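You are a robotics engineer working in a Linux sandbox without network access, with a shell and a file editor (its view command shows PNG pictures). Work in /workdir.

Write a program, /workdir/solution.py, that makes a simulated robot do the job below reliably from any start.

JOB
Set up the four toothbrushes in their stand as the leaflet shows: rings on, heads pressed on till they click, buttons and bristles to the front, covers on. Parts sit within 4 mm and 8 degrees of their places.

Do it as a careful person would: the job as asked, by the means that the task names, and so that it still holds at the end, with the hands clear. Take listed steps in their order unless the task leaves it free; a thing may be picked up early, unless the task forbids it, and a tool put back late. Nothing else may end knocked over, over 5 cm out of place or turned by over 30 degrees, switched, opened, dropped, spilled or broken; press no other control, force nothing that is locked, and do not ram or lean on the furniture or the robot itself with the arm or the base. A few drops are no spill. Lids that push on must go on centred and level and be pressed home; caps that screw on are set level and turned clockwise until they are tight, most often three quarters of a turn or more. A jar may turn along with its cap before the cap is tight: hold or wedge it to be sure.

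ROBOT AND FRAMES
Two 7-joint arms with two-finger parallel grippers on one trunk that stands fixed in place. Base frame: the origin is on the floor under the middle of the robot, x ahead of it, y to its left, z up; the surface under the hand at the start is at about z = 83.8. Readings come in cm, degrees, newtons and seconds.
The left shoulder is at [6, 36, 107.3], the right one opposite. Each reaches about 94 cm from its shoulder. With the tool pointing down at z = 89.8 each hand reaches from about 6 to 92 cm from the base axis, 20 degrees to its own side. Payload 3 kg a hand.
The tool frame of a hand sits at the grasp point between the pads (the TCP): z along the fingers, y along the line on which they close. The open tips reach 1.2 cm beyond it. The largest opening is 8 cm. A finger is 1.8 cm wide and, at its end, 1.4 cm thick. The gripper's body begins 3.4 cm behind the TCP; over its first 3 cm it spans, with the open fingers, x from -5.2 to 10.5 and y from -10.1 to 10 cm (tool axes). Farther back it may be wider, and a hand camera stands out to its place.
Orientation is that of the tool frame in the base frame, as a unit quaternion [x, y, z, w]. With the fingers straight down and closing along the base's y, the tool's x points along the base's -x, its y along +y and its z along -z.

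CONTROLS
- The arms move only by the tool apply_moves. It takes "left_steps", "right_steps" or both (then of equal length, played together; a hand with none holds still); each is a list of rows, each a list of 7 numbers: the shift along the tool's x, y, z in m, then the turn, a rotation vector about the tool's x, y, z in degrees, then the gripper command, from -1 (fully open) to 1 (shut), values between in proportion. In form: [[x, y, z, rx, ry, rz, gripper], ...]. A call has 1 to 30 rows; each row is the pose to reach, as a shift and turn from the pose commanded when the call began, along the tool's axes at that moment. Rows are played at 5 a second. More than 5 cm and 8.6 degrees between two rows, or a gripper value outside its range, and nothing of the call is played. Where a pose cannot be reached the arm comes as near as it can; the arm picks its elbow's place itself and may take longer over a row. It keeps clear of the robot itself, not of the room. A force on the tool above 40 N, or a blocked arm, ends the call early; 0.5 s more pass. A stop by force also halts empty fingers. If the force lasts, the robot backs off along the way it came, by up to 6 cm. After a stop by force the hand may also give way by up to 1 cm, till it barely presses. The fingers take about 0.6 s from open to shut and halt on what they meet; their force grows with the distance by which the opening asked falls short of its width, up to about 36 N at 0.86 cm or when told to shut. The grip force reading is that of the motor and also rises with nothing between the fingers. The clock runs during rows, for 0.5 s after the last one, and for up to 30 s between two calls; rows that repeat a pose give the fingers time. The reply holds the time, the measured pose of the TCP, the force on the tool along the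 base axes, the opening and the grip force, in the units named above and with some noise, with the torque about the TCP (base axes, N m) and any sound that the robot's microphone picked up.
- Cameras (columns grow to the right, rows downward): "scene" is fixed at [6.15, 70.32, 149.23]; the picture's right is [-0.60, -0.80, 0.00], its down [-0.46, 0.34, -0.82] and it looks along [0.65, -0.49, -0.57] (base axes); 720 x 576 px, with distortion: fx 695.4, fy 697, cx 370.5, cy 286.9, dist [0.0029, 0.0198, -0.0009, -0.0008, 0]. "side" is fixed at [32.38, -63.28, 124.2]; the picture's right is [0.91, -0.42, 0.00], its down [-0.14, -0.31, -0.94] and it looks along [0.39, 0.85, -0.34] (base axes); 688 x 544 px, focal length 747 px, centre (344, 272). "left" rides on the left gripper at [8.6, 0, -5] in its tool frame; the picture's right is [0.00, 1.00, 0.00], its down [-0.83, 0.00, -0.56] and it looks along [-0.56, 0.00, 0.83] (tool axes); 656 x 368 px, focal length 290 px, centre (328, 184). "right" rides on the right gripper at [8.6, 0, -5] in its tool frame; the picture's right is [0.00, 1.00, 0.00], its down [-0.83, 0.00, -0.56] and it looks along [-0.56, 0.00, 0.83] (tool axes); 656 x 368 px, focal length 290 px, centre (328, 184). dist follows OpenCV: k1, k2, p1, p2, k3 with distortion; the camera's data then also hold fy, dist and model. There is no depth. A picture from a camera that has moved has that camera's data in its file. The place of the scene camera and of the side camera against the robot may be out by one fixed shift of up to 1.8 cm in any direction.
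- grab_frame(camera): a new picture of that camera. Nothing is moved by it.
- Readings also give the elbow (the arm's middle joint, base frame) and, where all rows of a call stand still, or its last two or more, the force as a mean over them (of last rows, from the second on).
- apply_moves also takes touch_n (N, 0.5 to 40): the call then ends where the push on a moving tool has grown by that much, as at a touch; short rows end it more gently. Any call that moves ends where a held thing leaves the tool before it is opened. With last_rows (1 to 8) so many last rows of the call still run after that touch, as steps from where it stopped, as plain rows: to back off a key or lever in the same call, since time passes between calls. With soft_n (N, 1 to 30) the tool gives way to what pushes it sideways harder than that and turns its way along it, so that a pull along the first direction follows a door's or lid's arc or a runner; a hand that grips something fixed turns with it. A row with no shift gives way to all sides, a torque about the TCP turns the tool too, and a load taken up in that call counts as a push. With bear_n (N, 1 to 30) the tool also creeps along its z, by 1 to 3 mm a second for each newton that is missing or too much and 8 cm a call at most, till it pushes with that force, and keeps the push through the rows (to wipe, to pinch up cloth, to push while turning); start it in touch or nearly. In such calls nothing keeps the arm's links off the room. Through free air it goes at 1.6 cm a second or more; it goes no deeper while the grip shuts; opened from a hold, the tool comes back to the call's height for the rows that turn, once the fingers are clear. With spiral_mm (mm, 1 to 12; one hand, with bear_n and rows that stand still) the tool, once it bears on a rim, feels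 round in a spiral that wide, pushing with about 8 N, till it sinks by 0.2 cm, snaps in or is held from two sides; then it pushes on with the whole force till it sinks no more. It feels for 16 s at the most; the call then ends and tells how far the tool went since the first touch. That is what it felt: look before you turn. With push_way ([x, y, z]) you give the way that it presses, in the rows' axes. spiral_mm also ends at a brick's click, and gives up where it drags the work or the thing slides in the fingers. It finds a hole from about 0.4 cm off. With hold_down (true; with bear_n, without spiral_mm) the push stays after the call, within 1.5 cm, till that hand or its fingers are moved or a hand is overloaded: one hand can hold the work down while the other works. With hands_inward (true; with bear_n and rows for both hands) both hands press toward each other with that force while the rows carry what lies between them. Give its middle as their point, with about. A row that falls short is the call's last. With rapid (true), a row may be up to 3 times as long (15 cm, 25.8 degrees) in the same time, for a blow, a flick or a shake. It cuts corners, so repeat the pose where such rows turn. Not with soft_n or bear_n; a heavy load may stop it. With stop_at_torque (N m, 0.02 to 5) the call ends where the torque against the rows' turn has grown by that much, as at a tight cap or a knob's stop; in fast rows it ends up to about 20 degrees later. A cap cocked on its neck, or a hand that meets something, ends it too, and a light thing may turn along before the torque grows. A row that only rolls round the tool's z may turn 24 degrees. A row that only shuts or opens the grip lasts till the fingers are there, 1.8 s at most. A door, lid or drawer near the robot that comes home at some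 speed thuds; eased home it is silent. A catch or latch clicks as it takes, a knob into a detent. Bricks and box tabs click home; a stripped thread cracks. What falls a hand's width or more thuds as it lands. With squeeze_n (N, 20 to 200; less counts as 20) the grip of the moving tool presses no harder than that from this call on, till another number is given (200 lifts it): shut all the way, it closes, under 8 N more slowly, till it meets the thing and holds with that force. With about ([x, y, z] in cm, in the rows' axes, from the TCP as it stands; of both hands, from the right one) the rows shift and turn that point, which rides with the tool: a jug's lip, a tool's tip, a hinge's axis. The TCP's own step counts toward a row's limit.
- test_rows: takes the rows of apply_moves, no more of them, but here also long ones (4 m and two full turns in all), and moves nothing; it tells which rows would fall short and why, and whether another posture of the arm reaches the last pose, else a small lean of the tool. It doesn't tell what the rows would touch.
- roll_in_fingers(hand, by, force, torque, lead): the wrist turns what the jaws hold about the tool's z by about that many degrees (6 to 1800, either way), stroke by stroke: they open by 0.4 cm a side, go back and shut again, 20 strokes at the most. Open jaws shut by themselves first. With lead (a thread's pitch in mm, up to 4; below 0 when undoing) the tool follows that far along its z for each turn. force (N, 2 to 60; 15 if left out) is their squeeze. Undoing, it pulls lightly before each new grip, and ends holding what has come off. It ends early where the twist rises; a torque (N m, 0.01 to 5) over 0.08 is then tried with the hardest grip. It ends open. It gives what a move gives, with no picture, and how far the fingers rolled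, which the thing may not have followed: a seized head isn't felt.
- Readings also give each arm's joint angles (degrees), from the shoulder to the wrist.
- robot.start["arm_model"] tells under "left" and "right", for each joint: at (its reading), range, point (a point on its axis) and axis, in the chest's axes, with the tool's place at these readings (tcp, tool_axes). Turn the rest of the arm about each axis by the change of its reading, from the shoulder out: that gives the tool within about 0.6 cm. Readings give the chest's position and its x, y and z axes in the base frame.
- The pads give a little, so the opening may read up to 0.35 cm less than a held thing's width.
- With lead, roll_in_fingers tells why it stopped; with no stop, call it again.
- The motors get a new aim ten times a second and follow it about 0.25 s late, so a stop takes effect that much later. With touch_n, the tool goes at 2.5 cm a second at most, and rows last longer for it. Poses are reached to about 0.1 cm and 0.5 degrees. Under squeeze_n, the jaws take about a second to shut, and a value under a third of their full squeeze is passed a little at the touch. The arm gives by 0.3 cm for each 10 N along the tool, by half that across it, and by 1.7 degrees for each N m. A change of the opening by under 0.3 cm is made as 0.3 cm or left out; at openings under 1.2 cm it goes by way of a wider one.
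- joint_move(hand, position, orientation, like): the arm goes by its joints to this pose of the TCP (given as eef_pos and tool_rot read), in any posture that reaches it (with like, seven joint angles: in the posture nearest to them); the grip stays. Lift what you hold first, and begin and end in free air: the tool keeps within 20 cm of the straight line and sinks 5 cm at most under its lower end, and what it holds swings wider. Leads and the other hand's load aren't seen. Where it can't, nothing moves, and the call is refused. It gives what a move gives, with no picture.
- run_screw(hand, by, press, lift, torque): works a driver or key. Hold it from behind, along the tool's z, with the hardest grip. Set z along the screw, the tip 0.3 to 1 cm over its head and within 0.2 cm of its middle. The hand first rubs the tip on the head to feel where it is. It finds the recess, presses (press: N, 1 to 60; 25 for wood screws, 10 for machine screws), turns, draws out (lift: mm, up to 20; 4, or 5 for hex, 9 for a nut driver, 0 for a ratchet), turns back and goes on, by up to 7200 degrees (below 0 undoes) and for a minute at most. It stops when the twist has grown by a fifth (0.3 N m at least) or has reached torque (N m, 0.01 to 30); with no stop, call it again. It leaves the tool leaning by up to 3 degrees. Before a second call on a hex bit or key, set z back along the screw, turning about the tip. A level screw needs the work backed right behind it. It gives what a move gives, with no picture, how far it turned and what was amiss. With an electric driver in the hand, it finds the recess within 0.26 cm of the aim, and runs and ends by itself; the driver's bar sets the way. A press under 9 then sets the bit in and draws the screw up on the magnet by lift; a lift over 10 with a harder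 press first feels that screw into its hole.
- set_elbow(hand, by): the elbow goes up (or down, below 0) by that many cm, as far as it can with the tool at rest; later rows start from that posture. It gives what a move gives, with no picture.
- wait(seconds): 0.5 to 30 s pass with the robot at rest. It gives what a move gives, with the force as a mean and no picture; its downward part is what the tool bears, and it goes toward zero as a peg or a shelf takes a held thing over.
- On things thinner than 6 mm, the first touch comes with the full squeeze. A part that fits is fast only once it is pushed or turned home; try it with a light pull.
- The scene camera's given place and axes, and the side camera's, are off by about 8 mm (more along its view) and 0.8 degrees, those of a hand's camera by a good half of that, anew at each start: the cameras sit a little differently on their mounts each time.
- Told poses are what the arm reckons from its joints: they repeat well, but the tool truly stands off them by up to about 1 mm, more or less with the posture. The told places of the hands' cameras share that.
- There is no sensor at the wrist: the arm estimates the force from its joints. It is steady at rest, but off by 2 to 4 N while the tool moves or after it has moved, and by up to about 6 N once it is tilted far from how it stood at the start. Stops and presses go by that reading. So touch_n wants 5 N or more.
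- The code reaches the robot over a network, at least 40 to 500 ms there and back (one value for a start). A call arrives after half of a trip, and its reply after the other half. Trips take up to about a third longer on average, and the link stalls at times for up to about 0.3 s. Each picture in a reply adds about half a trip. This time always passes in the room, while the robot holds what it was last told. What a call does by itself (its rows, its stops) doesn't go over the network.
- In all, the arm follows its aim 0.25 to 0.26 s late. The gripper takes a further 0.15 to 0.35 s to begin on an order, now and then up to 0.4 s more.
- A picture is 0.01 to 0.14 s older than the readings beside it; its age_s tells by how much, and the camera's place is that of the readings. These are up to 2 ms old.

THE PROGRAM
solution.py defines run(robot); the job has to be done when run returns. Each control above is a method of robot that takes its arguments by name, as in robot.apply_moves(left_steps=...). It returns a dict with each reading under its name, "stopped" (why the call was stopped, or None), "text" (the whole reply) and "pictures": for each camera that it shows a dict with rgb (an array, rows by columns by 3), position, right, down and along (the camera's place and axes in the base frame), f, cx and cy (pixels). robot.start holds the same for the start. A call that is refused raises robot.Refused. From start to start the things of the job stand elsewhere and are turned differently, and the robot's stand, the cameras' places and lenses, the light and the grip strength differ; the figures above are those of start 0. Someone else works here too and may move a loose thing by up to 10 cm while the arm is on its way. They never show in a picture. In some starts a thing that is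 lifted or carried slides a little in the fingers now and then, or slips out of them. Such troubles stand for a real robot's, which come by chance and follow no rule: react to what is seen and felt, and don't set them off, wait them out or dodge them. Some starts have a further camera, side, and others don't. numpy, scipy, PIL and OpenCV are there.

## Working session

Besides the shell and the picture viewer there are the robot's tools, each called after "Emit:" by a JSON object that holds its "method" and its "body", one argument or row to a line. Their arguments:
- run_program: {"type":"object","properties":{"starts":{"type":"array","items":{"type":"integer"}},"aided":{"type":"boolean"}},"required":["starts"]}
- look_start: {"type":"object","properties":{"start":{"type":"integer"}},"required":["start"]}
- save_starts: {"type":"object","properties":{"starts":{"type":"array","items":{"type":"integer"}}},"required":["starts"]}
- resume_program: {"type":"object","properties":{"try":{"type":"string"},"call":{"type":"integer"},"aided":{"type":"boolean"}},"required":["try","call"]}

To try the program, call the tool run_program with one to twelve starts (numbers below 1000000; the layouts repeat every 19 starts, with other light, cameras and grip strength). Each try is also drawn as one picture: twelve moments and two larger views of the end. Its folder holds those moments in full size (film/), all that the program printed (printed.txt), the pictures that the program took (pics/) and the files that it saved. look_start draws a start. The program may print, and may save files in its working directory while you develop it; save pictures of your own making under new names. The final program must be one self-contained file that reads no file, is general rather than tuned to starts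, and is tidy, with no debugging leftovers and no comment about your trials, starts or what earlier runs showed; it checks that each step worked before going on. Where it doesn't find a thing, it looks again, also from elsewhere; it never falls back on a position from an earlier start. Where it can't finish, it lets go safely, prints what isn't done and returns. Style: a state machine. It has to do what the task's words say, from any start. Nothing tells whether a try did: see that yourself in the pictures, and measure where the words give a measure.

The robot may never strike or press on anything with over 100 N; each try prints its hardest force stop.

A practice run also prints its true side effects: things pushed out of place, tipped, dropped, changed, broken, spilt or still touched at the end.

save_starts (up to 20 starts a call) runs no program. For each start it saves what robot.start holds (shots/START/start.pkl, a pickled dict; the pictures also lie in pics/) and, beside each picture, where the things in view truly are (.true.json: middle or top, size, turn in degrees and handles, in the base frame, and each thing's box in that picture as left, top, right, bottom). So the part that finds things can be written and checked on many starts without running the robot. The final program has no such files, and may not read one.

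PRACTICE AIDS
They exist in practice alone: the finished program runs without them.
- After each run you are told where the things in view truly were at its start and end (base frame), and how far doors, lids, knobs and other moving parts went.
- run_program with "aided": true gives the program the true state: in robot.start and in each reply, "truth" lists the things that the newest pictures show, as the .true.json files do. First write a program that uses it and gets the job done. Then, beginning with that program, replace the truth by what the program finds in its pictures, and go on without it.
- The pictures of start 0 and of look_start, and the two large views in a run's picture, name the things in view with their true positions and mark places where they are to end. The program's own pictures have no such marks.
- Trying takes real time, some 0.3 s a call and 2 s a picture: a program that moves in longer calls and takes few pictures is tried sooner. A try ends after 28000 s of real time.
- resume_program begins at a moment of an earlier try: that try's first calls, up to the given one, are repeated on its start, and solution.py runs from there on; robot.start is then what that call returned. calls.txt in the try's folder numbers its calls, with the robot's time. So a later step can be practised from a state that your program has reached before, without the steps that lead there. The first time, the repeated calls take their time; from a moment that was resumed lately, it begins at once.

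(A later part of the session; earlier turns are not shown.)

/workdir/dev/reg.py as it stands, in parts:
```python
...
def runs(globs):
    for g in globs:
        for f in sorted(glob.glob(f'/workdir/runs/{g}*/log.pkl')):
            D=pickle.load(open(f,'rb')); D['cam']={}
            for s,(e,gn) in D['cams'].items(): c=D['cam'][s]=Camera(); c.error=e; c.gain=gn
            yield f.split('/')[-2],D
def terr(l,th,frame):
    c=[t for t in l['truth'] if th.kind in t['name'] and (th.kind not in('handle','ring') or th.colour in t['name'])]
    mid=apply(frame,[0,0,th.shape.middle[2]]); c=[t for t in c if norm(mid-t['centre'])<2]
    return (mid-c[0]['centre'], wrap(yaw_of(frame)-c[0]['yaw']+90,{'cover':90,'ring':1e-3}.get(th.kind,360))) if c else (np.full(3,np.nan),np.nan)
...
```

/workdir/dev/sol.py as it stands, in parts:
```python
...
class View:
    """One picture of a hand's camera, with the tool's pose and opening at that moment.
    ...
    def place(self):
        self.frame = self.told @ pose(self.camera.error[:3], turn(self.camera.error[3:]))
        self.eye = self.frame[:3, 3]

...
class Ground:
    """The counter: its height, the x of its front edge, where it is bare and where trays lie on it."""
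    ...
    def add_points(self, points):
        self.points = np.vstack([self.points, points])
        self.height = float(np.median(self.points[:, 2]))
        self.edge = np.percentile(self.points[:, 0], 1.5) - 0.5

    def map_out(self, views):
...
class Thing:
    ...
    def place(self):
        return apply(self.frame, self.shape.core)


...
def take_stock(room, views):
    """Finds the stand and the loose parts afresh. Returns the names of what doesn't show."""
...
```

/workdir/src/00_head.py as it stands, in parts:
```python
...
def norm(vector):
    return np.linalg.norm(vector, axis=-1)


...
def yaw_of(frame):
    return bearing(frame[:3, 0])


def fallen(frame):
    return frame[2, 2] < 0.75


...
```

```bash
cd /workdir && cat src/45_stock.py src/50_job.py
```

```text
# --------------------------------------------------------------------------- keeping track

LEAST_SUPPORT = 0.3


def find_stand_again(room, views):
    """Looks for the stand, which may have been moved with what is in it. Returns whether it shows."""
    guesses, riders = [], []
    if room.stand:
        guesses.append(room.stand.frame)
        riders = [(part.shape, inverse(room.stand.frame) @ part.frame) for part in room.parts if part.slot is not None]
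    feet = [(HOLE_PLACES[part.slot], frame) for part in room.parts if part.kind == "handle" and part.slot is not None
            for frame in find_standing("handle", part.colour, 1, views, room.ground, [])]
    for (y, frame), (other_y, other) in itertools.combinations_with_replacement(feet, 2):
        yaw = yaw_of(frame) if y == other_y else bearing((other - frame)[:3, 3] / (other_y - y)) - 90
        guesses.append(upright([*frame[:2, 3], room.ground.height], yaw) @ pose((0, -y, 0)))
    frame = find_stand(views, room.ground.height, guesses, lambda guess: [(shape, guess @ on) for shape, on in riders])
    if frame is None:
        return False
    if room.stand:
        room.shift_thing(room.stand, frame)
    else:
        room.stand = Thing("stand", "white", upright([*frame[:2, 3], room.ground.height], yaw_of(frame)))
        for kind, names, table in zip(KINDS, (HANDLE_COLOURS, RING_COLOURS), read_labels(frame, views)):
            order = linear_sum_assignment(-table - 0.3 * np.eye(len(SLOTS)))[1]
            room.colours[kind] = tuple(names[index] for index in order)
    return True


def lacking(room):
    """How many parts of each kind and colour are not accounted for."""
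    wanted = collections.Counter((kind, colour) for kind in KINDS for colour in room.colours[kind])
    return wanted - collections.Counter((part.kind, part.colour) for part in room.parts)


def take_stock(room, views):
    """Finds the stand and the loose parts afresh. Returns the names of what doesn't show."""
    room.ground.map_out(views)
    room.parts = [part for part in room.parts if part.slot is not None]
    missing = [] if find_stand_again(room, views) else ["stand"]
    for find, kinds in ((find_standing, KINDS), (find_lying, ("handle", "head"))):
        for (kind, colour), count in lacking(room).items():
            if kind in kinds:
                frames = find(kind, colour, count, views, room.ground, room.bodies())
                room.parts += [Thing(kind, colour, frame) for frame in frames]
    room.note_posts()
    return missing + [str(Thing(kind, colour, None)) for kind, colour in lacking(room).elements()]


def borne_out(found, thing):
    return min(found.support, found.support_of(thing.shape.pieces[0].colour)) > LEAST_SUPPORT


def yaw_doubt(thing, frame, view, usual):
    """A standing handle's turn shows only from the side that has the button, a ring's not at all."""
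    aside = abs(bearing(apply(inverse(frame), view.eye))) > 55 and not fallen(frame)
    return 0.2 if thing.kind == "ring" or thing.kind == "handle" and aside else usual


def sight_loose(room, part, view):
    """The pose of a loose part from close by; None if it isn't there."""
    give = (0.15, 1.5) if fallen(part.frame) else ()
    others, doubt_at = room.neighbours(part), resting(part.shape, 0.5, yaw_doubt(part, part.frame, view, 8), *give)
    found = fit(part.shape, part.frame, [view], doubt_at(part.frame), others, reach=0.5)
    if found.support < (0.55 if part.kind == "handle" else 0.7):
        yaws = (0,) if fallen(part.frame) or part.kind == "handle" else LOOKS[part.kind][2]
        again = locate(part.shape, turned_round(part.shape, part.frame, yaws), [view], others, doubt_at)
        found = max(found, again, key=lambda each: each.support)
    return found.frame if borne_out(found, part) else None


def sight_fitted(room, thing, view, loose=1.0):
    """The fit of the stand or of a part in it, which is within about `loose` times the usual doubt."""
    if thing.kind == "stand":
        doubt = resting(thing.shape, 0.3 * loose, 2 * loose, lift=0.08, lean=0.1)
    else:
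        yaw = yaw_doubt(thing, thing.frame, view, 5 * loose)
        doubt = resting(thing.shape, 0.25 * loose, yaw, lift=0.08 * loose, lean=0.5 * loose)
    return fit(thing.shape, thing.frame, [view], doubt(thing.frame), room.neighbours(thing), reach=0.45 * loose)


def in_place(room, part, view):
    """Whether a fitted part shows at its seat. A cover speaks for the head that it hides."""
    shown = part.kind == "head" and room.fitted("cover", part.slot) or part
    return borne_out(sight_fitted(room, shown, view, loose=1.4), shown)


def seek_front(part, view):
    """The pose of a part turned to where its button or bristles show best, or else out of sight."""
    frames = np.array([spun(part.frame, angle) for angle in range(0, 360, 4)])
    return frames[agreement(part.shape, frames, [view]).argmax()]


def sight_held(room, arm, view, slid=False):
    """The fit of the part in a hand. If it has `slid`, it may hang far lower and askew."""
    view = View(view.picture, view.camera, view.tool, view.gap)
    shape, frame = arm.held_body()
    about = tool_pose(view.tool[:3, 3], bearing(view.tool[:3, 1]) - 90)
    doubt = Doubt(about, (0.12, 0.06, 0.1), (0.8, 1.0, yaw_doubt(arm.load, frame, view, 3)))
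    found = fit(shape, frame, [view], doubt, room.bodies(), reach=0.3)
    if slid or found.support < 0.5:
        spare = shape.corners[:, 2].max() - inverse(arm.in_hand)[2, 3] + FINGER_TIP
        guesses = [frame @ pose((0, 0, -drop)) for drop in np.arange(0, spare, 0.5)]
        loosely = Doubt(about, (0.3, 0.06, 0.3), (2.0, 5.0, 4 * doubt.sizes[5]))
        rough = locate(shape, guesses, [view], room.bodies(), lambda guess: loosely)
        found = max(found, fit(shape, rough.frame, [view], doubt, room.bodies(), reach=0.3),
                    key=lambda each: each.support)
    return found


# --------------------------------------------------------------------------- the job

SAFE_HEIGHT = 25.0
PARKING = (61.0, 52.0, 27.0)
# For each round of looking and each hand: x, y, azimuth and pitch of its viewpoints.
VIEWPOINTS = (
    {"left": ((63, 62, -20, 0), (64, 52, 10, 0), (66, 42, -45, 0), (67, 30, 0, -25), (66, 18, 45, 0), (66, 8, 0, 15)),
     "right": ((63, -40, 20, 0), (64, -30, -10, 0), (66, -20, 45, 0), (66, -14, 0, -22), (66, -4, -45, 0),
               (66, 2, 0, 15))},
    {"left": ((68, 66, 0, 12), (70, 52, 30, 5), (60, 40, 0, -15), (72, 32, -30, 8), (72, 20, 25, 8), (62, 10, -20, -10)),
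     "right": ((68, -44, 0, 12), (70, -32, -30, 5), (60, -22, 0, -15), (72, -14, 30, 8), (68, -2, -25, 10),
               (60, 2, 20, -10))},
)
MOST_SETBACKS = 30
MOST_TRIES = 6


class Job:
    """The state machine. Each state is a method that returns the next state, or None at the end.

    survey, inspect > choose > approach > grasp > carry > align > fit_... or put_down > let_go
    > verify (> twist > verify) > choose ... > inspect. A Setback in any of them leads to recover.
    """

    def __init__(self, robot):
        readings = dict(robot.start)
        self.robot = robot
        self.arms = [Arm(robot, side, readings) for side in ("left", "right")]
        self.room = Room()
        self.move = None
        self.way_out = None
        self.surveyed = False
        self.inspected = True
        self.setbacks = 0
        self.tries = collections.Counter()
        self.failed_ways = []
        self.flaws = {}

    def run(self):
        state = self.choose
        while state and self.setbacks <= MOST_SETBACKS:
            try:
                state = state()
            except (Setback, self.robot.Refused) as setback:
                print(f"Setback: {setback}.")
                self.setbacks += 1
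                self.surveyed = self.inspected = False
                if self.move:
                    self.tries[self.move.step] += 1
                    self.failed_ways.append(self.move.way)
                state = self.recover
        self.finish()

    # ---- getting about

    def travel(self, arm, goal):
        path = Route(self.room, arm, goal).find()
        if path is None:
            raise Setback(f"there is no clear way for the {arm.side} hand")
        arm.follow(path)

    def park(self, arm):
        goal = tool_pose([PARKING[0], PARKING[1] * arm.sign, self.room.ground.height + PARKING[2]], 0, -12)
        if arm.twisted() and arm.tool[2, 3] > Obstacles(self.room).top + 3:
            arm.untwist(pose([PARKING[0] - 5, arm.tool[1, 3] / 2 + goal[1, 3] / 2, goal[2, 3] + 4], goal[:3, :3]))
        if apart(arm.tool, goal)[0] > 2:
            self.travel(arm, goal)
        if arm.twisted():
            arm.untwist(goal)

    def make_way_for(self, arm):
        for other in self.arms:
            if other is not arm or arm.twisted():
                self.park(other)

    def withdraw(self):
        """Lifts the working hand from between things, if that is where it is."""
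        way_out, self.way_out = self.way_out, None
        if way_out is not None:
            self.move.arm.follow([way_out])

    def lift_clear(self, arm, least):
        """Lifts a hand straight up, by `least` and then till it has room, as far as the arm reaches."""
        obstacles, goal = Obstacles(self.room), arm.tool
        for rise in np.arange(0.4, 9, 0.4):
            done = rise > least and obstacles.in_passing(arm, goal) > CLEARANCE
            if done or not Posture(arm.shoulder, raised(arm.tool, rise)).possible:
                break
            goal = raised(arm.tool, rise)
        arm.follow([goal])

    def look_from(self, arm, tools):
        """Views from those of the poses that the hand can get to."""
        self.make_way_for(arm)
        arm.aim_opening(8)
        for tool in tools:
            path = Route(self.room, arm, tool).find()
            if path:
                arm.follow(path)
                yield arm.look()

    def front_views(self):
        """Views of the whole stand from before it, each from another side."""
        stand, choices = self.room.stand.frame, []
        for arm, aside, distance in itertools.product(self.arms, (0, -25, 25, -50, 50), (8, 12)):
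            azimuth = yaw_of(stand) + 180 + aside
            tool = tool_pose(stand[:3, 3] + UP * (SAFE_HEIGHT + 1) - distance * heading(azimuth), azimuth, 22)
            choices.append((strain(arm, tool, 0) + abs(aside) / 25 - distance / 8, aside, arm, tool))
        used = set()
        for cost, aside, arm, tool in sorted(choices, key=lambda choice: choice[0]):
            if cost < np.inf and aside not in used:
                used.add(aside)
                yield from self.look_from(arm, [tool])

    # ---- states: looking and planning

    def survey(self):
        """Finds the stand and all loose parts; the first time it also calibrates the cameras."""
        room, views, missing = self.room, [], []
        for viewpoints in VIEWPOINTS:
            for arm in self.arms:
                views += self.look_from(arm, [tool_pose((x, y, room.ground.height + SAFE_HEIGHT), azimuth, pitch)
                                              for x, y, azimuth, pitch in viewpoints[arm.side]])
                if not arm.calibrated:
                    points = calibrate([view for view in views if view.camera is arm.camera])
                    if points is not None:
                        arm.calibrated = True
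                        room.ground.add_points(points)
            missing = take_stock(room, views)
            if not missing and all(arm.calibrated for arm in self.arms):
                break
        if "stand" in missing:
            raise Setback("the stand doesn't show")
        if missing:
            print("Not found so far:", ", ".join(missing))
        if room.backdrop is None:
            farthest = max(thing.place[0] for thing in room.things())
            room.backdrop = find_backdrop(triangulate(views), room.ground.height, farthest)
        self.surveyed = True
        return self.choose if self.inspected else self.inspect

    def inspect(self):
        """Makes sure that all that has been fitted is still in its place."""
        room = self.room
        unseen = [part for part in room.parts if part.slot is not None]
        for view in itertools.islice(self.front_views(), 3 if unseen else 0):
            found = sight_fitted(room, room.stand, view, loose=2)
            if found.support < LEAST_SUPPORT:
                raise Setback("the stand is no longer where it was")
            room.shift_thing(room.stand, found.frame)
            unseen = [part for part in unseen if not in_place(room, part, view)]
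            if not unseen:
                break
        if unseen:
            unseen = [part for part in unseen if part.kind != "head" or not room.fitted("cover", part.slot)]
            room.take_off(unseen)
            raise Setback(f"not in place: {', '.join(map(str, unseen))}")
        self.inspected = True
        return self.choose

    def choose(self):
        self.move = None
        if not self.surveyed:
            return self.survey
        hopeless = {slot for (_, slot), count in self.tries.items() if count >= MOST_TRIES}
        steps = [(kind, slot) for kind, slot in self.room.open_steps() if slot not in hopeless]
        if not steps:
            return None if self.inspected else self.inspect
        kind = steps[0][0]
        slots = [slot for each, slot in steps if each == kind]
        self.move = Planner(self.room, self.arms, self.failed_ways).next_move(kind, slots)
        if self.move is None:
            self.tries.update({(kind, slot): MOST_TRIES / 2 for slot in slots})
            raise Setback(f"no {kind} that is still needed was found within reach")
        return self.approach

    # ---- states: taking a part to its place

    def approach(self):
        """Brings the hand over the part and looks at it from close by."""
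        move, arm, part = self.move, self.move.arm, self.move.part
        self.make_way_for(arm)
        arm.aim_opening(move.grip.opening)
        for _ in range(3):
            self.travel(arm, move.at_part(move.grip.hover))
            frame = sight_loose(self.room, part, arm.look())
            if frame is None:
                raise Setback(f"the {part} is no longer where it was")
            part.frame = frame
            if np.all(np.less(apart(arm.tool, move.at_part(move.grip.hover)), (0.8, 10))):
                return self.grasp
        raise Setback(f"the {part} doesn't show clearly")

    def grasp(self):
        move, arm, part = self.move, self.move.arm, self.move.part
        goal = move.at_part(0)
        arm.follow([move.at_part(move.grip.hover)])
        self.way_out = arm.tool
        if arm.feel_towards(goal, 6) and arm.tool[2, 3] > goal[2, 3] + 0.3:
            raise Setback(f"the fingers met something on their way down to the {part}")
        in_hand = inverse(raised(goal, arm.tool[2, 3] - goal[2, 3])) @ part.frame
        arm.shut()
        if abs(arm.gap - move.grip.width) > 0.25:
            raise Setback(f"the fingers didn't close on the {part} as they should")
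        self.room.parts.remove(part)
        arm.load, arm.in_hand, self.way_out = part, in_hand, None
        arm.follow([raised(arm.tool, move.grip.lift)])
        return self.carry

    def carry(self):
        self.travel(self.move.arm, self.move.before_target())
        return self.align

    def align(self):
        """Looks at the held part and its seat together, and brings the one over the other."""
        move, arm, room = self.move, self.move.arm, self.room
        for _ in range(4):
            view = arm.look()
            held = sight_held(room, arm, view)
            if held.support > LEAST_SUPPORT:
                arm.in_hand = inverse(view.tool) @ held.frame
            elif not fallen(move.part.frame):
                raise Setback(f"the {move.part} doesn't show in the fingers")
            if not move.relay:
                view.load = arm.held_body()
                self.sight_seat(view)
            if np.all(np.less(apart(view.tool @ arm.in_hand, move.before_target() @ arm.in_hand), (0.5, 5))):
                arm.follow([move.over_target()])
                self.way_out = move.at_target(move.grip.hover)
                return self.put_down if move.relay else getattr(self, "fit_" + move.part.kind)
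            arm.follow([move.before_target()])
        raise Setback(f"the {move.part} can't be brought over its place")

    def sight_seat(self, view):
        move, room = self.move, self.room
        base, seat = room.base(*move.step), room.seat(*move.step)
        found = sight_fitted(room, base, view)
        if found.support < 0.5:
            found = max(found, sight_fitted(room, base, view, loose=3), key=lambda each: each.support)
        if found.support < LEAST_SUPPORT:
            raise Setback(f"the {base} is no longer where it was")
        seen = levelled(found.frame @ inverse(base.frame) @ seat, move.grip.entry)
        room.shift_thing(base, found.frame)
        turned = wrap(yaw_of(room.seat(*move.step)) - yaw_of(move.target), 360 / len(move.grip.spins))
        move.target = upright(seen[:3, 3], yaw_of(move.target) + turned * (move.part.kind != "ring"))

    def height_left(self):
        """How far the held part still is above its target."""
        return self.move.arm.tool[2, 3] - self.move.at_target(0)[2, 3]

    def lower(self, force, beyond):
        """Lowers the held part till it meets something. Returns how far it then is above its target."""
        self.move.arm.feel_towards(self.move.at_target(-beyond), force)
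        return self.height_left()

    def put_down(self):
        if self.lower(5, 0.5) > 0.5:
            raise Setback(f"the {self.move.part} met something above the counter")
        return self.let_go

    def fit_handle(self):
        if self.lower(6, 0.4) > 1.5:
            self.move.arm.bear_down(10, 3, spiral_mm=5)
        if self.height_left() > 0.4:
            raise Setback(f"the {self.move.part} didn't go into its hole")
        return self.let_go

    def fit_ring(self):
        if self.lower(6, 0.05) > 0.45:
            raise Setback(f"the {self.move.part} didn't go over the collar")
        return self.let_go

    def fit_head(self):
        move, arm = self.move, self.move.arm
        if self.lower(7, 0.0) > 1.7:
            raise Setback("the head didn't go onto its shaft")
        for force in (30, 36, 39):
            arm.feel_towards(move.at_target(-1.8), force, step=0.15)
            if "snap" in arm.readings["heard"]:
                return self.let_go
        self.flaws[move.step] = "didn't click"
        return self.let_go

    def fit_cover(self):
        if self.lower(6, 0.05) > 0.6:
            raise Setback("the cover didn't go over the bristles")
        return self.let_go

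    def let_go(self):
        move, arm, part = self.move, self.move.arm, self.move.part
        tipped_up, part.frame = fallen(part.frame), move.target.copy()
        if not move.relay:
            part.frame[2, 3], part.slot = self.room.seat(*move.step)[2, 3], move.slot
        self.room.parts.append(part)
        self.inspected = self.inspected and move.relay
        self.surveyed = self.surveyed and not tipped_up
        arm.open_to(move.grip.opening if tipped_up else move.grip.release)
        self.withdraw()
        return self.choose if move.relay else self.verify

    def verify(self):
        """Looks whether the part is in its place and faces the front."""
        move, part, room = self.move, self.move.part, self.room
        view = move.arm.look()
        found = sight_fitted(room, part, view)
        if part.kind == "handle" and found.support_of("button") < LEAST_SUPPORT:
            room.shift_thing(part, seek_front(part, view))
            found = sight_fitted(room, part, view)
        if not borne_out(found, part):
            raise Setback(f"the {part} doesn't show in its place")
        room.shift_thing(part, found.frame)
        if part.kind in ("handle", "head") and abs(room.askew(part)) > 4.5:
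            if abs(room.askew_brush(move.slot)) > 1.5 and move.twists < 20:
                return self.twist
            if abs(room.askew(part)) > 8:
                self.flaws[move.step] = "doesn't face the front"
        return self.choose

    def twist(self):
        """Turns a brush in its hole towards the front, as far as the hand can in one stroke."""
        move, arm, room = self.move, self.move.arm, self.room
        handle, obstacles = room.fitted("handle", move.slot), Obstacles(room, move.part)
        move.twists += 1
        move.target[:2, 3] = move.part.frame[:2, 3]
        for share in (1.0, 0.6, 0.3):
            stroke = share * np.clip(-room.askew_brush(move.slot), -30, 30)
            first, last = (spun(move.at_target(0), side * stroke / 2) for side in (-1, 1))
            if all(obstacles.from_arm(arm, raised(tool, rise), move.grip.release) > 0.1
                   for tool in (first, last) for rise in (0, move.grip.hover)):
                break
        arm.follow([raised(first, move.grip.hover)])
        self.way_out = arm.tool
        if arm.feel_towards(first, 6) and self.height_left() > 0.3:
            raise Setback(f"the fingers met something on their way down to the {move.part}")
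        arm.shut()
        arm.follow([last])
        room.shift_thing(handle, spun(handle.frame, stroke))
        self.way_out = raised(last, move.grip.hover)
        arm.open_to(move.grip.release)
        self.withdraw()
        return self.verify

    # ---- states: getting over a setback

    def recover(self):
        """Gets the hand free. Everything is looked at again once it is empty."""
        if self.move:
            arm = self.move.arm
            if arm.load:
                return self.regain
            arm.open_to(max(arm.span, self.move.grip.release))
            self.way_out = None
            self.lift_clear(arm, least=self.move.grip.hover / 2)
        return self.choose

    def regain(self):
        """Finds out how the part sits in the fingers now, and goes on with it or puts it down."""
        move, arm = self.move, self.move.arm
        found = sight_held(self.room, arm, arm.look(), slid=True)
        if found.support > LEAST_SUPPORT:
            arm.in_hand = inverse(arm.tool) @ found.frame
        elif self.tries[move.step] > 1:
            return self.leave_load
        self.way_out = None
        self.lift_clear(arm, least=0)
        to_seat = not move.relay and self.tries[move.step] % 3 != 0
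        onward = Planner(self.room, self.arms, self.failed_ways).onward(move, to_seat)
        if onward is None or self.tries[move.step] > MOST_TRIES + 1:
            return self.leave_load
        self.move = onward
        return self.carry

    def leave_load(self):
        """Lowers the held part onto whatever is under it and lets go of it there."""
        arm = self.move.arm
        shape, frame = arm.held_body()
        height = apply(frame, shape.corners)[:, 2].min() - self.room.ground.height
        arm.feel_towards(raised(arm.tool, -height - 0.3), 5)
        arm.open_to(self.move.grip.opening)
        return self.recover

    def finish(self):
        steps = [functools.partial(self.park, arm) for arm in self.arms]
        if self.move:
            steps[:0] = [self.leave_load, self.recover] if self.move.arm.load else [self.recover]
        for step in steps:
            try:
                step()
            except (Setback, self.robot.Refused) as setback:
                print(f"While clearing away: {setback}.")
        faults = {**self.flaws, **dict.fromkeys(self.room.open_steps(), "isn't fitted")}
        for (kind, slot), fault in faults.items():
            print(f"Not done: the {kind} of brush {slot + 1} from the left {fault}.")
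        if not faults:
            print("All four brushes are set up.")


def run(robot):
    Job(robot).run()
```

```bash
cd /workdir && cat dev/hook.py dev/rv.py dev/t5.py dev/reg.py dev/zv.py dev/build.py dev/util.py
```

```text
# ---- dev hook
import pickle as _pk, time as _time, copy as _copy
np.set_printoptions(precision=2, suppress=True, linewidth=200)
_LOG = []; _T = {"truth": [], "job": None, "state": ""}; _F = open("dev.txt", "w")
def _say(*a):
    print(*a, file=_F, flush=True)
def lean_of(frame): return math.degrees(math.acos(np.clip(frame[2, 2], -1.0, 1.0)))
def _tframe(t): return upright([t['centre'][0], t['centre'][1], t['foot_top_z'][0]], t['yaw'] - 90)
def _true(kind, frame, colour=None):
    c = [t for t in _T["truth"] if kind in t['name'] and (kind not in ("handle", "ring") or colour in t['name'])]
    c = [t for t in c if norm(_tframe(t)[:3, 3] - frame[:3, 3]) < 4 or kind in ("handle", "ring", "stand")]
    return min(c, key=lambda t: norm(_tframe(t)[:3, 3] - frame[:3, 3])) if c else None
def _err(thing, frame, shape=None):
    t = _true(thing.kind, frame, thing.colour)
    if not t: return ""
    mid = apply(frame, [0, 0, thing.shape.middle[2]])
    return f"err {mid - t['centre']} {wrap(yaw_of(frame) - t['yaw'] + 90, {'cover': 90, 'ring': 1e-3}.get(thing.kind, 360)):.0f} lean {lean_of(frame):.1f}/{t['tilt']}"
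def _snapshot(job):
    r = job.room
    return dict(things=[(t.kind, t.colour, None if t.frame is None else t.frame.copy(), t.slot) for t in r.things()], counter=r.counter,
                loads={a.side: (a.load.kind, a.load.colour, a.in_hand.copy()) for a in job.arms if a.load})
def _look(self):
    reply = self.robot.grab_frame(camera=self.side); _T["truth"] = reply.get("truth", [])
    pic = reply["pictures"][self.side]
    _LOG.append(dict(picture=pic, side=self.side, tool=self.tool, gap=self.gap, state=_T["state"], truth=_T["truth"], time=self.readings["time"], **_snapshot(_T["job"])))
    return View(pic, self.camera, self.tool, self.gap, self.held_body())
Arm.look = _look
_play = Arm.play
def _play2(self, poses, **o):
    try:
        return _play(self, poses, **o)
    finally:
        r = self.readings; e = apart(self.tool, poses[-1])
        for k in [k for k in r if "out of reach" in k or "clear" in k]:
            _say("      REACH", k[:5], r.pop(k), r[self.side + "_joint angles"], r[self.side + "_elbow"])
        if o or r["stopped"] or r["heard"] or e[0] > 0.5 and len(poses) != 29:
            _say(f"      play t={r['time']} {o} n={len(poses)} at {self.tool[:3,3]} left {self.tool[:3,3]-poses[-1][:3,3]} F {np.array(r[self.side + '_ft_force'])} gap {self.gap} heard '{r['heard']}' {(r['stopped'] or '').replace('stopped in ', '').replace('the force on the tool changed by as much as was asked', 'TOUCH').split(';')[0][:90]}")
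Arm.play = _play2
def _wrap(name, show):
    f = globals()[name]
    def g(*a, **k):
        r = f(*a, **k); _say(f"    {name} #{len(_LOG)-1}", show(r, *a)); return r
    globals()[name] = g
_untwist = Arm.untwist
def _untwist2(self, goal):
    _say("    UNTWIST", self.side, self.tool[:3, 3], self.readings[self.side + "_joint angles"]); _untwist(self, goal); _say("      ->", self.tool[:3, 3], self.readings[self.side + "_joint angles"])
Arm.untwist = _untwist2
_wrap("sight_loose", lambda r, room, part, view: f"{part} " + ("None" if r is None else f"d {r[:3,3]-part.frame[:3,3]} {wrap(yaw_of(r)-yaw_of(part.frame)):.0f} {_err(part, r)}"))
_wrap("sight_fitted", lambda r, room, th, *a: f"{th} s {r.support:.2f}/{r.count} own {r.support_of(th.colour):.2f} b {r.support_of('button'):.2f} d {r.frame[:3,3]-th.frame[:3,3]} {wrap(yaw_of(r.frame)-yaw_of(th.frame)):.0f} {_err(th, r.frame)}")
_wrap("sight_held", lambda r, room, arm, *a: f"{arm.load} s {r.support:.2f}/{r.count} d {r.frame[:3,3]-arm.held_body()[1][:3,3]} {turn_vector(r.frame@inverse(arm.held_body()[1]))} {_err(arm.load, r.frame)}")
_wrap("take_stock", lambda r, room, *a: f"missing {r} " + " ".join(f"{t.kind[:2]}{t.frame[:3,3].round(1)}{yaw_of(t.frame)%360:.0f}" for t in room.things() if t.slot is None))
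_CP = {}
def _checkpoint(job):
    r = job.room
    _CP[_T["calls"]] = dict(time=job.arms[0].readings["time"], snap=_snapshot(job), bare=r.bare_counter, backdrop=r.backdrop, colours=r.colours,
        posts=[(s.corners[:, :2].max().round(3), s.corners[:, 2].max().round(3), f) for s, f in r.posts], cams={a.side: (a.camera.error, a.camera.gain) for a in job.arms},
        readings={k: v for k, v in job.arms[0].readings.items() if k not in ("pictures", "truth")}, grips={a.side: a.grip for a in job.arms})
    _pk.dump(_CP, open("cp.pkl", "wb"))
def _restore(job):
    import glob
    name, call = open("/workdir/dev/resume.txt").read().split(); _T["calls"] = int(call)
    c = _pk.load(open(f"/workdir/runs/{name}/cp.pkl", "rb"))[int(call)]; r = job.room
    r.counter, r.bare_counter, r.backdrop, r.colours = c["snap"]["counter"], c["bare"], c["backdrop"], c["colours"]
    r.posts = [(post_shape(float(a), float(b)), f) for a, b, f in c["posts"]]
    for k, col, f, s in c["snap"]["things"]:
        if k == "stand": r.stand = Thing(k, col, f)
        else: r.parts.append(Thing(k, col, f, s))
    for a in job.arms:
        a.camera.error, a.camera.gain = c["cams"][a.side]; a.calibrated = True; a.grip = c["grips"][a.side]
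class _Robot:
    def __init__(self, robot):
        self._r = robot; self.Refused = robot.Refused; self.start = robot.start
        if robot.start.get("time", 1) > 0:
            name, call = open("/workdir/dev/resume.txt").read().split()
            self.start = _pk.load(open(f"/workdir/runs/{name}/cp.pkl", "rb"))[int(call)]["readings"]
    def __getattr__(self, name):
        def f(**k):
            _T["calls"] += 1
            return getattr(self._r, name)(**k)
        return f
_T["calls"] = 0
_survey = Job.survey
def _survey2(self):
    if self.room.stand is None and self.robot.start["time"] > 0 and not _LOG:
        _restore(self); self.surveyed = True; self.inspected = False; return self.choose
    return _survey(self)
Job.survey = _survey2
def _state(name):
    f = getattr(Job, name)
    def g(self):
        _T["job"] = self; _T["state"] = name; m = self.move
        if name == "choose" and self.surveyed: _checkpoint(self)
        if name == "approach":
            side = bearing(m.grasp[:3, 1]) - 90
            _say(f"== call {_T['calls']} t={m.arm.readings['time']:.0f} cpu={_time.process_time():.0f} {m.part} at {m.part.frame[:3,3]} -> {m.slot} {m.target[:3,3] if m.relay else ''} {m.arm.side} side {wrap(m.way[2]-180):.0f} pitch {m.way[3]} cost {m.cost:.1f}")
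        elif name not in ("choose", "grasp", "carry", "align", "let_go", "verify") and not name.startswith("fit_"): _say("  " + name)
        try:
            return f(self)
        except Exception as e:
            _say("  !!", name, repr(e)); raise
    setattr(Job, name, g)
for _n in [n for n in vars(Job) if n in ("survey", "choose", "approach", "grasp", "carry", "align", "put_down", "let_go", "verify", "inspect", "recover", "regain", "twist", "leave_load") or n.startswith("fit_")]: _state(_n)
_run = run
def run(robot):
    try:
        _run(_Robot(robot))
    finally:
        j = _T["job"]
        _pk.dump(dict(log=_LOG, cams={a.side: (a.camera.error, a.camera.gain) for a in j.arms}, bare=j.room.bare_counter, backdrop=j.room.backdrop), open("log.pkl", "wb"))
        _say(f"end t={j.arms[0].readings['time']:.0f} cpu={_time.process_time():.0f} pics={len(_LOG)} setbacks={j.setbacks}")

MOST_SETBACKS = 8
import sys; sys.path.insert(0,'/workdir/dev')
from util import *
class FA: pass
def load(run):
    D=pickle.load(open(glob.glob(f'/workdir/runs/{run}*/log.pkl')[0],'rb')); cams={}
    for s,(e,g) in D['cams'].items(): cams[s]=Camera(); cams[s].error=e; cams[s].gain=g
    D['cam']=cams; return D
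def state(D,i):
    l=D['log'][i]; R=Room(); R.counter=l['counter']; R.backdrop=D['backdrop']; R.bare_counter=D['bare']
    for k,c,f,s in l['things']:
        t=Thing(k,c,f,s)
        if k=='stand': R.stand=t
        else: R.parts.append(t)
    a=Arm.__new__(Arm); a.side=l['side']; a.sign=1 if a.side=='left' else -1; a.shoulder=np.array([6,36*a.sign,107.3]); a.camera=D['cam'][a.side]
    a.readings={a.side+'_eef_pos':l['tool'][:3,3],a.side+'_tool_rot':Rotation.from_matrix(l['tool'][:3,:3]).as_quat(),a.side+'_finger_gap':l['gap']}; a.load=None; a.grip=1-l['gap']/4
    if a.side in l['loads']:
        k,c,ih=l['loads'][a.side]; a.load=Thing(k,c,None); a.in_hand=ih
    v=View(l['picture'],a.camera,l['tool'],l['gap'],a.held_body())
    return R,a,v
def full(v,items,others=(),scale=2):
    im=cv2.resize(v.raw,None,fx=scale,fy=scale,interpolation=cv2.INTER_CUBIC)
    for shape,frame in items:
        pts,px,nr,inner,outer=outline(v,shape,frame,[o for o in others if o[1] is not frame])
        if len(px):
            o,w=edge_candidates(v,px,nr,inner,outer,2); ok=((np.abs(o)<1)&(w>.15)).any(1)
            for p,k in zip((px+.5)*scale-.5,ok): cv2.circle(im,tuple(np.round(p).astype(int)),1,(0,255,0) if k else (255,0,0),-1)
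    return im
def save(im,name='/tmp/v.png'): cv2.imwrite(name,im[:,:,::-1])
if __name__=='__main__':
    D=load(sys.argv[1]); ims=[]
    for i in map(int,sys.argv[2:]):
        R,a,v=state(D,i); B=R.bodies()+([a.held_body()] if a.load else []); v.load=None
        ims.append(full(v,B,B,2 if len(sys.argv)==3 else 1))
    while len(ims)>1 and len(ims)%2: ims.append(ims[0]*0)
    save(ims[0] if len(ims)==1 else np.vstack([np.hstack(ims[i:i+2]) for i in range(0,len(ims),2)]))
import sys; sys.path.insert(0,'/workdir/dev')
from util import *
from truth import things
class FA:
    span=property(lambda s:s.gap)
    def __init__(s,side):
        s.side=side; s.sign=1 if side=='left' else -1; s.shoulder=np.array([6,36*s.sign,107.3]); s.load=None; s.gap=8
        s.tool=tool_pose((61,52*s.sign,111),0,-12)
def mkroom(s):
    T=things(s); R=Room()
    for t in T:
        k=t['name'].split()[-1]; c={'head':'bristle','stand':'white'}.get(k,t['name'].split()[0])
        th=Thing(k,c,tframe(t))
        if k=='stand': R.stand=th
        else: R.parts.append(th)
    H=sorted(R.loose('head'),key=lambda p:p.frame[1,3])
    if len(H)==3:
        R.parts.append(Thing('head','bristle',upright(H[0].frame[:3,3]+(H[1].frame[:3,3]-H[2].frame[:3,3]),YAW4)))
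    R.note_posts()
    xm=max(apply(t.frame,t.shape.corners)[:,0].max() for t in R.things())
    n=np.array([-.866,0,.5]); R.backdrop=(n,-n@[xm+4,0,83.8])
    x0=min(t.frame[0,3] for t in R.parts)
    g=np.array([[x,y,83.8] for x in np.arange(x0-2,xm,1.6) for y in np.arange(-20,60,1.6)])
    P=np.array([p.frame[:3,3] for p in R.parts])
    R.bare_counter=g[(norm(g[:,None]-P).min(1)>6)&np.array([R.stand.shape.distance(apply(inverse(R.stand.frame),p[None]+[0,0,1]))>1 for p in g])]
    return R
YAW4=180
def dbg(R,a,goal):
    O=Obstacles(R)
    for t in (a.tool,goal):
        P=Posture(a.shoulder,t); print('   ',t[:3,3],bearing(t[:3,1])-90,'stretch',P.stretch,'roll',P.roll,P.possible,'clear',O.in_passing(a,t),P.distance(O.points))
if __name__=='__main__':
  for s in map(int,sys.argv[1:]):
    R=mkroom(s); A=[FA('left'),FA('right')]; out=[]; t0=time.time()
    while R.open_steps():
        kind=R.open_steps()[0][0]; m=Planner(R,A,[]).next_move(kind,[sl for k,sl in R.open_steps() if k==kind])
        if not m: out.append(kind+' NONE'); break
        a=m.arm; o=[x for x in A if x is not a][0]; o.tool=FA(o.side).tool; p=m.part; g=m.grip; a.gap=g.opening; fl=''
        hov=raised(p.frame@m.grasp,g.hover)
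        r=find_route(R,a,hov)
        if not r: fl+='!go'; dbg(R,a,hov)
        R.parts.remove(p); a.load=p; a.in_hand=inverse(m.grasp); a.gap=g.width; a.tool=raised(p.frame@m.grasp,2.9)
        d=m.target; goal=m.before_target()
        r=find_route(R,a,goal)
        if not r: fl+='!carry'; dbg(R,a,goal)
        else: 
            Z=np.array([(x@a.in_hand)[2,3]-83.8 for x in paced([a.tool,*r],1.2)]); fl+=f" n{len(Z)}"+(f" z{Z.min():.1f}/{np.median(Z):.1f}/{Z.max():.1f}" if kind=='handle' else '')
        a.load=None; a.tool=raised(d@m.grasp,g.hover); p.frame=d; p.slot=None if m.relay else m.slot; R.parts.append(p)
        side=bearing(m.grasp[:3,1])-90; pit=math.degrees(math.asin(m.grasp[:3,2]@heading(side)))
        out.append(f"{kind[:2]}{'R' if m.relay else m.slot}{a.side[0]} {wrap(side-180):.0f}/{pit:.0f} c{m.cost:.0f}{fl}")
        if len(out)>26: break
    print(s,round(time.time()-t0),' | '.join(out))
"""re-run the close sightings of logged runs: reg.py KINDS run-globs"""
import sys; sys.path.insert(0,'/workdir/dev')
from rv import *
def runs(globs):
    for g in globs:
        for f in sorted(glob.glob(f'/workdir/runs/{g}*/log.pkl')):
            D=pickle.load(open(f,'rb')); D['cam']={}
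            for s,(e,gn) in D['cams'].items(): c=D['cam'][s]=Camera(); c.error=e; c.gain=gn
            yield f.split('/')[-2],D
def terr(l,th,frame):
    c=[t for t in l['truth'] if th.kind in t['name'] and (th.kind not in('handle','ring') or th.colour in t['name'])]
    mid=apply(frame,[0,0,th.shape.middle[2]]); c=[t for t in c if norm(mid-t['centre'])<2]
    return (mid-c[0]['centre'], wrap(yaw_of(frame)-c[0]['yaw']+90,{'cover':90,'ring':1e-3}.get(th.kind,360))) if c else (np.full(3,np.nan),np.nan)
if __name__=='__main__':
    kinds=sys.argv[1].split(','); S={}
    for name,D in runs(sys.argv[2:]):
        for i,l in enumerate(D['log']):
            if l['state'] not in('approach','align','verify'): continue
            R,a,v=state(D,i)
            if l['state']=='align':
                th=a.load
                if th.kind not in kinds: continue
                f=sight_held(R,a,v)
            else:
                th=min([p for p in R.parts if (p.slot is None)==(l['state']=='approach')],key=lambda p:norm(apply(p.frame,(0,0,GRIPS[p.kind].heights[0]+GRIPS[p.kind].hover))-v.tool[:3,3]))
                if th.kind not in kinds: continue
                f=sight_fitted(R,th,v) if l['state']=='verify' else fit(th.shape,th.frame,[v],resting(th.shape,.5,yaw_doubt(th,th.frame,v,8))(th.frame),R.neighbours(th),reach=.5)
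            e,y=terr(l,th,f.frame); S.setdefault((str(th),l['state']),[]).append((min(f.support,f.support_of(th.colour)) if l['state']!='align' else f.support,norm(e[:2]),y,name[1:]+':'+str(i)))
    for k in sorted(S):
        a=np.array([r[:3] for r in S[k]]); w=sorted(S[k])[:3]
        print(k,len(a),'sup med %.2f'%np.median(a[:,0]),'xy med %.2f max %.2f'%(np.nanmedian(a[:,1]),np.nanmax(a[:,1])),'yaw rms %.1f'%np.sqrt(np.nanmean(a[:,2]**2)),' '.join('%.2f@%s'%(r[0],r[3].replace('start','')) for r in w))
"""zoomed logged views round the part worked on: zv.py RUN i..."""
import sys; sys.path.insert(0,'/workdir/dev')
from rv import *
def target(R,a,v,l):
    if a.load: return a.held_body()
    th=min(R.parts,key=lambda p:norm(apply(p.frame,(0,0,GRIPS[p.kind].heights[0]+GRIPS[p.kind].hover))-v.tool[:3,3])); return th.body
def crop(v,body,B,half=55,size=340,edges=True):
    S=size/(2*half); c=v.project(apply(body[1],body[0].middle))[0].astype(int); c=np.clip(c,half,v.size-half)
    im=cv2.resize(v.raw[c[1]-half:c[1]+half,c[0]-half:c[0]+half],(size,size),interpolation=cv2.INTER_CUBIC)
    if edges:
        pts,px,nr,inner,outer=outline(v,*body,[o for o in B if o[1] is not body[1]])
        if len(px):
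            o,w=edge_candidates(v,px,nr,inner,outer,2); ok=((np.abs(o)<1)&(w>.15)).any(1)
            for p,k in zip((px-c+half+.5)*S-.5,ok): cv2.circle(im,tuple(np.round(p).astype(int)),1,(0,255,0) if k else (255,0,0),-1)
    return im
if __name__=='__main__':
    D=load(sys.argv[1]); ims=[]
    for i in map(int,sys.argv[2:]):
        R,a,v=state(D,i); v.load=None; b=target(R,a,v,D['log'][i])
        ims.append(np.vstack([crop(v,b,R.bodies(),edges=e) for e in (False,True)]))
    save(np.hstack(ims))
import glob,sys
src=''.join(open(f).read() for f in sorted(glob.glob('/workdir/src/*.py')))
open('/workdir/dev/sol.py','w').write(src)
if len(sys.argv)>1:
    open('/workdir/solution.py','w').write(src+''.join('\n\n'+open(f).read() for f in sys.argv[1:] if f!='final'))
import sys,pickle,glob,time; sys.path.insert(0,'/workdir/dev')
import sol
from sol import *
from mont import mont
np.set_printoptions(precision=3,suppress=True,linewidth=170)
def toolof(l,h): return pose(l[h+'_eef_pos'],Rotation.from_quat(l[h+'_tool_rot']).as_matrix())
def mkview(l,cams): h=l['cam']; return View(l['pictures'][h],cams[h],toolof(l,h),l[h+'_finger_gap'])
def tframe(t): return upright([t['centre'][0],t['centre'][1],t['foot_top_z'][0]],t['yaw']-90)
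def tshape(t):
    n=t['name']; c=n.split()[0]
    return shape_of(n.split()[-1],{'head':'bristle','stand':'white'}.get(n.split()[-1],c))
def draw(view,items,scale=4,pad=14,others=(),size=None):
    P=[];ok=[]
    for shape,frame in items:
        pts,px,nr,inner,outer=outline(view,shape,frame,others)
        if len(px):
            o,w=edge_candidates(view,px,nr,inner,outer,2); P.append(px); ok.append(((np.abs(o)<1)&(w>.15)).any(1))
    if not P: return np.zeros((50,50,3),np.uint8)
    P=np.vstack(P); ok=np.concatenate(ok)
    a=np.maximum(P.min(0).astype(int)-pad,0); b=np.minimum(P.max(0).astype(int)+pad,view.size)
    if size: scale=size/max(b-a)
    im=cv2.resize(view.raw[a[1]:b[1],a[0]:b[0]],None,fx=scale,fy=scale,interpolation=cv2.INTER_CUBIC)
    for p,k in zip((P-a+.5)*scale-.5,ok): cv2.circle(im,tuple(np.round(p).astype(int)),1,(0,255,0) if k else (255,0,0),-1)
    return im
```

```bash
cd /workdir && python3 - <<'E'
import re
h=open('dev/hook.py').read()
h=h.replace("counter=r.counter,","counter=r.ground.height,")
h=h.replace("bare=r.bare_counter, backdrop","ground=dict(vars(r.ground)), backdrop")
h=h.replace('''r.counter, r.bare_counter, r.backdrop, r.colours = c["snap"]["counter"], c["bare"], c["backdrop"], c["colours"]''','''r.backdrop, r.colours = c["backdrop"], c["colours"]; vars(r.ground).update(c["ground"])''')
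h=h.replace("bare=j.room.bare_counter,","bare=j.room.ground.points, ground=dict(vars(j.room.ground)),")
open('dev/hook.py','w').write(h)
r=open('dev/rv.py').read()
r=r.replace("R.counter=l['counter']; R.backdrop=D['backdrop']; R.bare_counter=D['bare']","R.ground=ground(D); R.backdrop=D['backdrop']")
r=r.replace("def state(D,i):",'''def plain(D,i):
    l=D['log'][i]; return View(l['picture'],D['cam'][l['side']],l['tool'],l['gap'])
def surveys(D):
    out=[]; last=None
    for i,l in enumerate(D['log']):
        if l['state']=='survey':
            if last!=i-1: out.append([])
            out[-1].append(i); last=i
    return out
def ground(D):
    if 'G' not in D:
        G=D['G']=Ground(); G.add_points(D['bare']); S=surveys(D)
        if 'ground' in D: vars(G).update(D['ground'])
        elif S: G.map_out([plain(D,i) for i in S[0]])
        else: G.off_tray=G.off_tray+50
    return D['G']
def state(D,i):''')
open('dev/rv.py','w').write(r)
E
python3 dev/build.py; python3 -c "import sys; sys.path.insert(0,'dev'); import sol"; ls runs; cat dev/truth.py
cat > dev/sv.py <<'E'
"""re-run the surveys of logged runs: sv.py run-globs"""
import sys; sys.path.insert(0,'/workdir/dev')
from reg import *
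for name,D in runs(sys.argv[1:]):
    for S in surveys(D):
        for n in ([12] if len(S)<=12 else [12,len(S)]):
            t0=time.process_time(); R,a,v=state(D,S[0]); import copy; R.ground=copy.copy(R.ground); V=[plain(D,i) for i in S[:n]]
            miss=take_stock(R,V); T={}
            for i in S:
                for t in D['log'][i]['truth']: T[t['name']+str(np.round(t['centre']))]=t
            out=[]; worst=0
            for p in R.parts:
                if p.slot is not None: continue
                e,y=terr({'truth':list(T.values())},p,p.frame)
                if fallen(p.frame): out.append(f'FALLEN {p} {p.place.round(1)} {p.frame[:3,2].round(2)} {p.frame[:3,0].round(2)}')
                elif np.isnan(e[0]): out.append(f'{p}?{p.frame[:3,3].round(1)}{yaw_of(p.frame):.0f}')
                elif norm(e)>.35 or abs(y)>15: out.append(f'{p} {e.round(2)} {y:.0f}')
            print(name,S[0],n,'cpu%.0f'%(time.process_time()-t0),'missing',miss,'|'.join(out),flush=True)
E
export OMP_NUM_THREADS=1; timeout 550 python3 dev/sv.py 020
```

```text
002_start0
003_start0
005_start1
005_start12
005_start15
005_start17
005_start18
005_start2
005_start5
005_start9
006_start0
007_start0
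008_start0
009_start0
010_start0
011_start0
012_start0
013_start0
014_start0
014_start1
014_start9
015_start0
015_start1
015_start9
016_start10
016_start11
016_start12
016_start18
016_start2
016_start3
016_start4
016_start5
016_start6
016_start7
016_start8
016_start9
017_start2
018_start6
019_start7
020_start13
020_start18
020_start2
020_start7
import json,glob,pickle
def things(s):
    out={}
    for f in glob.glob(f'/workdir/shots/{s}/pics/*.true.json'):
        for t in json.load(open(f))['things']:
            out[(t['name'],tuple(t['centre']))]=t
    return sorted(out.values(),key=lambda t:(t['name'].split()[-1],t['centre'][1]))
if __name__=='__main__':
    for s in range(19):
        st=pickle.load(open(f'/workdir/shots/{s}/start.pkl','rb'))
        print('==',s,st['left_eef_pos'],st['right_eef_pos'],st['chest position'],list(st['pictures']),[ (round(p['f']),p['rgb'].shape[:2],p.get('model')) for p in st['pictures'].values()])
        for t in things(s):
            print('   ',t['name'],t['centre'],t['size'],t['yaw'],t['tilt'],t['foot_top_z'], {k:v for k,v in t.items() if k not in('name','centre','size','yaw','tilt','foot_top_z','box')} or '')
020_start13 0 12 cpu23 missing [] head?[ 77.3 -25.4  84.6]175
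020_start18 0 12 cpu17 missing [] head?[ 84.4 -31.2  84.6]127|cover [ 0.48 -0.25  0.07] -3
020_start18 17 12 cpu21 missing [] head?[ 84.4 -31.3  84.6]126|cover [ 0.49 -0.26  0.07] -2
020_start18 63 12 cpu28 missing [] head?[70.5 -7.3 83.7]-105|cover [ 0.52 -0.21  0.08] 1
020_start18 82 12 cpu27 missing [] cover [ 0.5  -0.22  0.05] -0
020_start18 110 12 cpu25 missing [] 
020_start2 0 12 cpu14 missing [] head?[ 80.7 -22.5  84.6]180
020_start2 31 12 cpu28 missing [] head?[ 80.7 -22.4  84.6]-180
020_start2 53 12 cpu32 missing [] head?[ 80.7 -22.5  84.6]178|FALLEN head [ 72.5 -15.7  85.8] [ 1.   -0.07  0.03] [ 0.07  1.   -0.04]
020_start2 53 24 cpu35 missing ['cover'] head?[ 80.8 -22.4  84.6]173|FALLEN head [87.8 -4.1 84.4] [ 0.2   0.91 -0.37] [ 0.97 -0.22 -0.03]
020_start2 81 12 cpu30 missing ['head'] head?[70.4  4.  83.8]-148|FALLEN head [78.5  6.3 84.7] [-0.8   0.59 -0.06] [ 0.6   0.8  -0.05]
020_start2 81 24 cpu35 missing ['cover'] head?[70.4  4.  83.8]-147|cover [ 0.68 -0.18  0.07] -2|FALLEN head [78.4  6.3 84.8] [-0.81  0.58 -0.01] [ 0.58  0.81 -0.03]|FALLEN head [ 72.4 -22.2  86. ] [-0.56  0.83 -0.06] [-0.    0.07  1.  ]
020_start2 112 12 cpu29 missing ['head'] FALLEN head [78.3  6.3 84.9] [-0.82  0.58  0.01] [ 0.57  0.82 -0.07]
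020_start2 112 24 cpu35 missing ['head'] cover [ 0.67 -0.17  0.09] -1|FALLEN head [78.4  6.3 84.8] [-0.81  0.58 -0.01] [ 0.58  0.81 -0.04]
020_start2 137 12 cpu29 missing ['head'] FALLEN head [78.3  6.3 84.9] [-0.82  0.58  0.01] [ 0.57  0.81 -0.09]
020_start2 137 24 cpu34 missing ['head'] FALLEN head [78.4  6.3 84.8] [-0.81  0.58 -0.  ] [ 0.58  0.81 -0.04]
020_start7 0 12 cpu23 missing [] head?[ 72.2 -33.4  84.6]-179
020_start7 0 24 cpu25 missing [] head?[ 72.2 -33.4  84.6]-180
020_start7 28 12 cpu19 missing ['purple handle'] head?[ 72.2 -33.4  84.6]179
020_start7 28 24 cpu25 missing ['purple handle'] head?[ 72.2 -33.4  84.6]-179
020_start7 57 12 cpu21 missing ['purple handle'] head?[ 72.1 -33.4  84.6]-179
```

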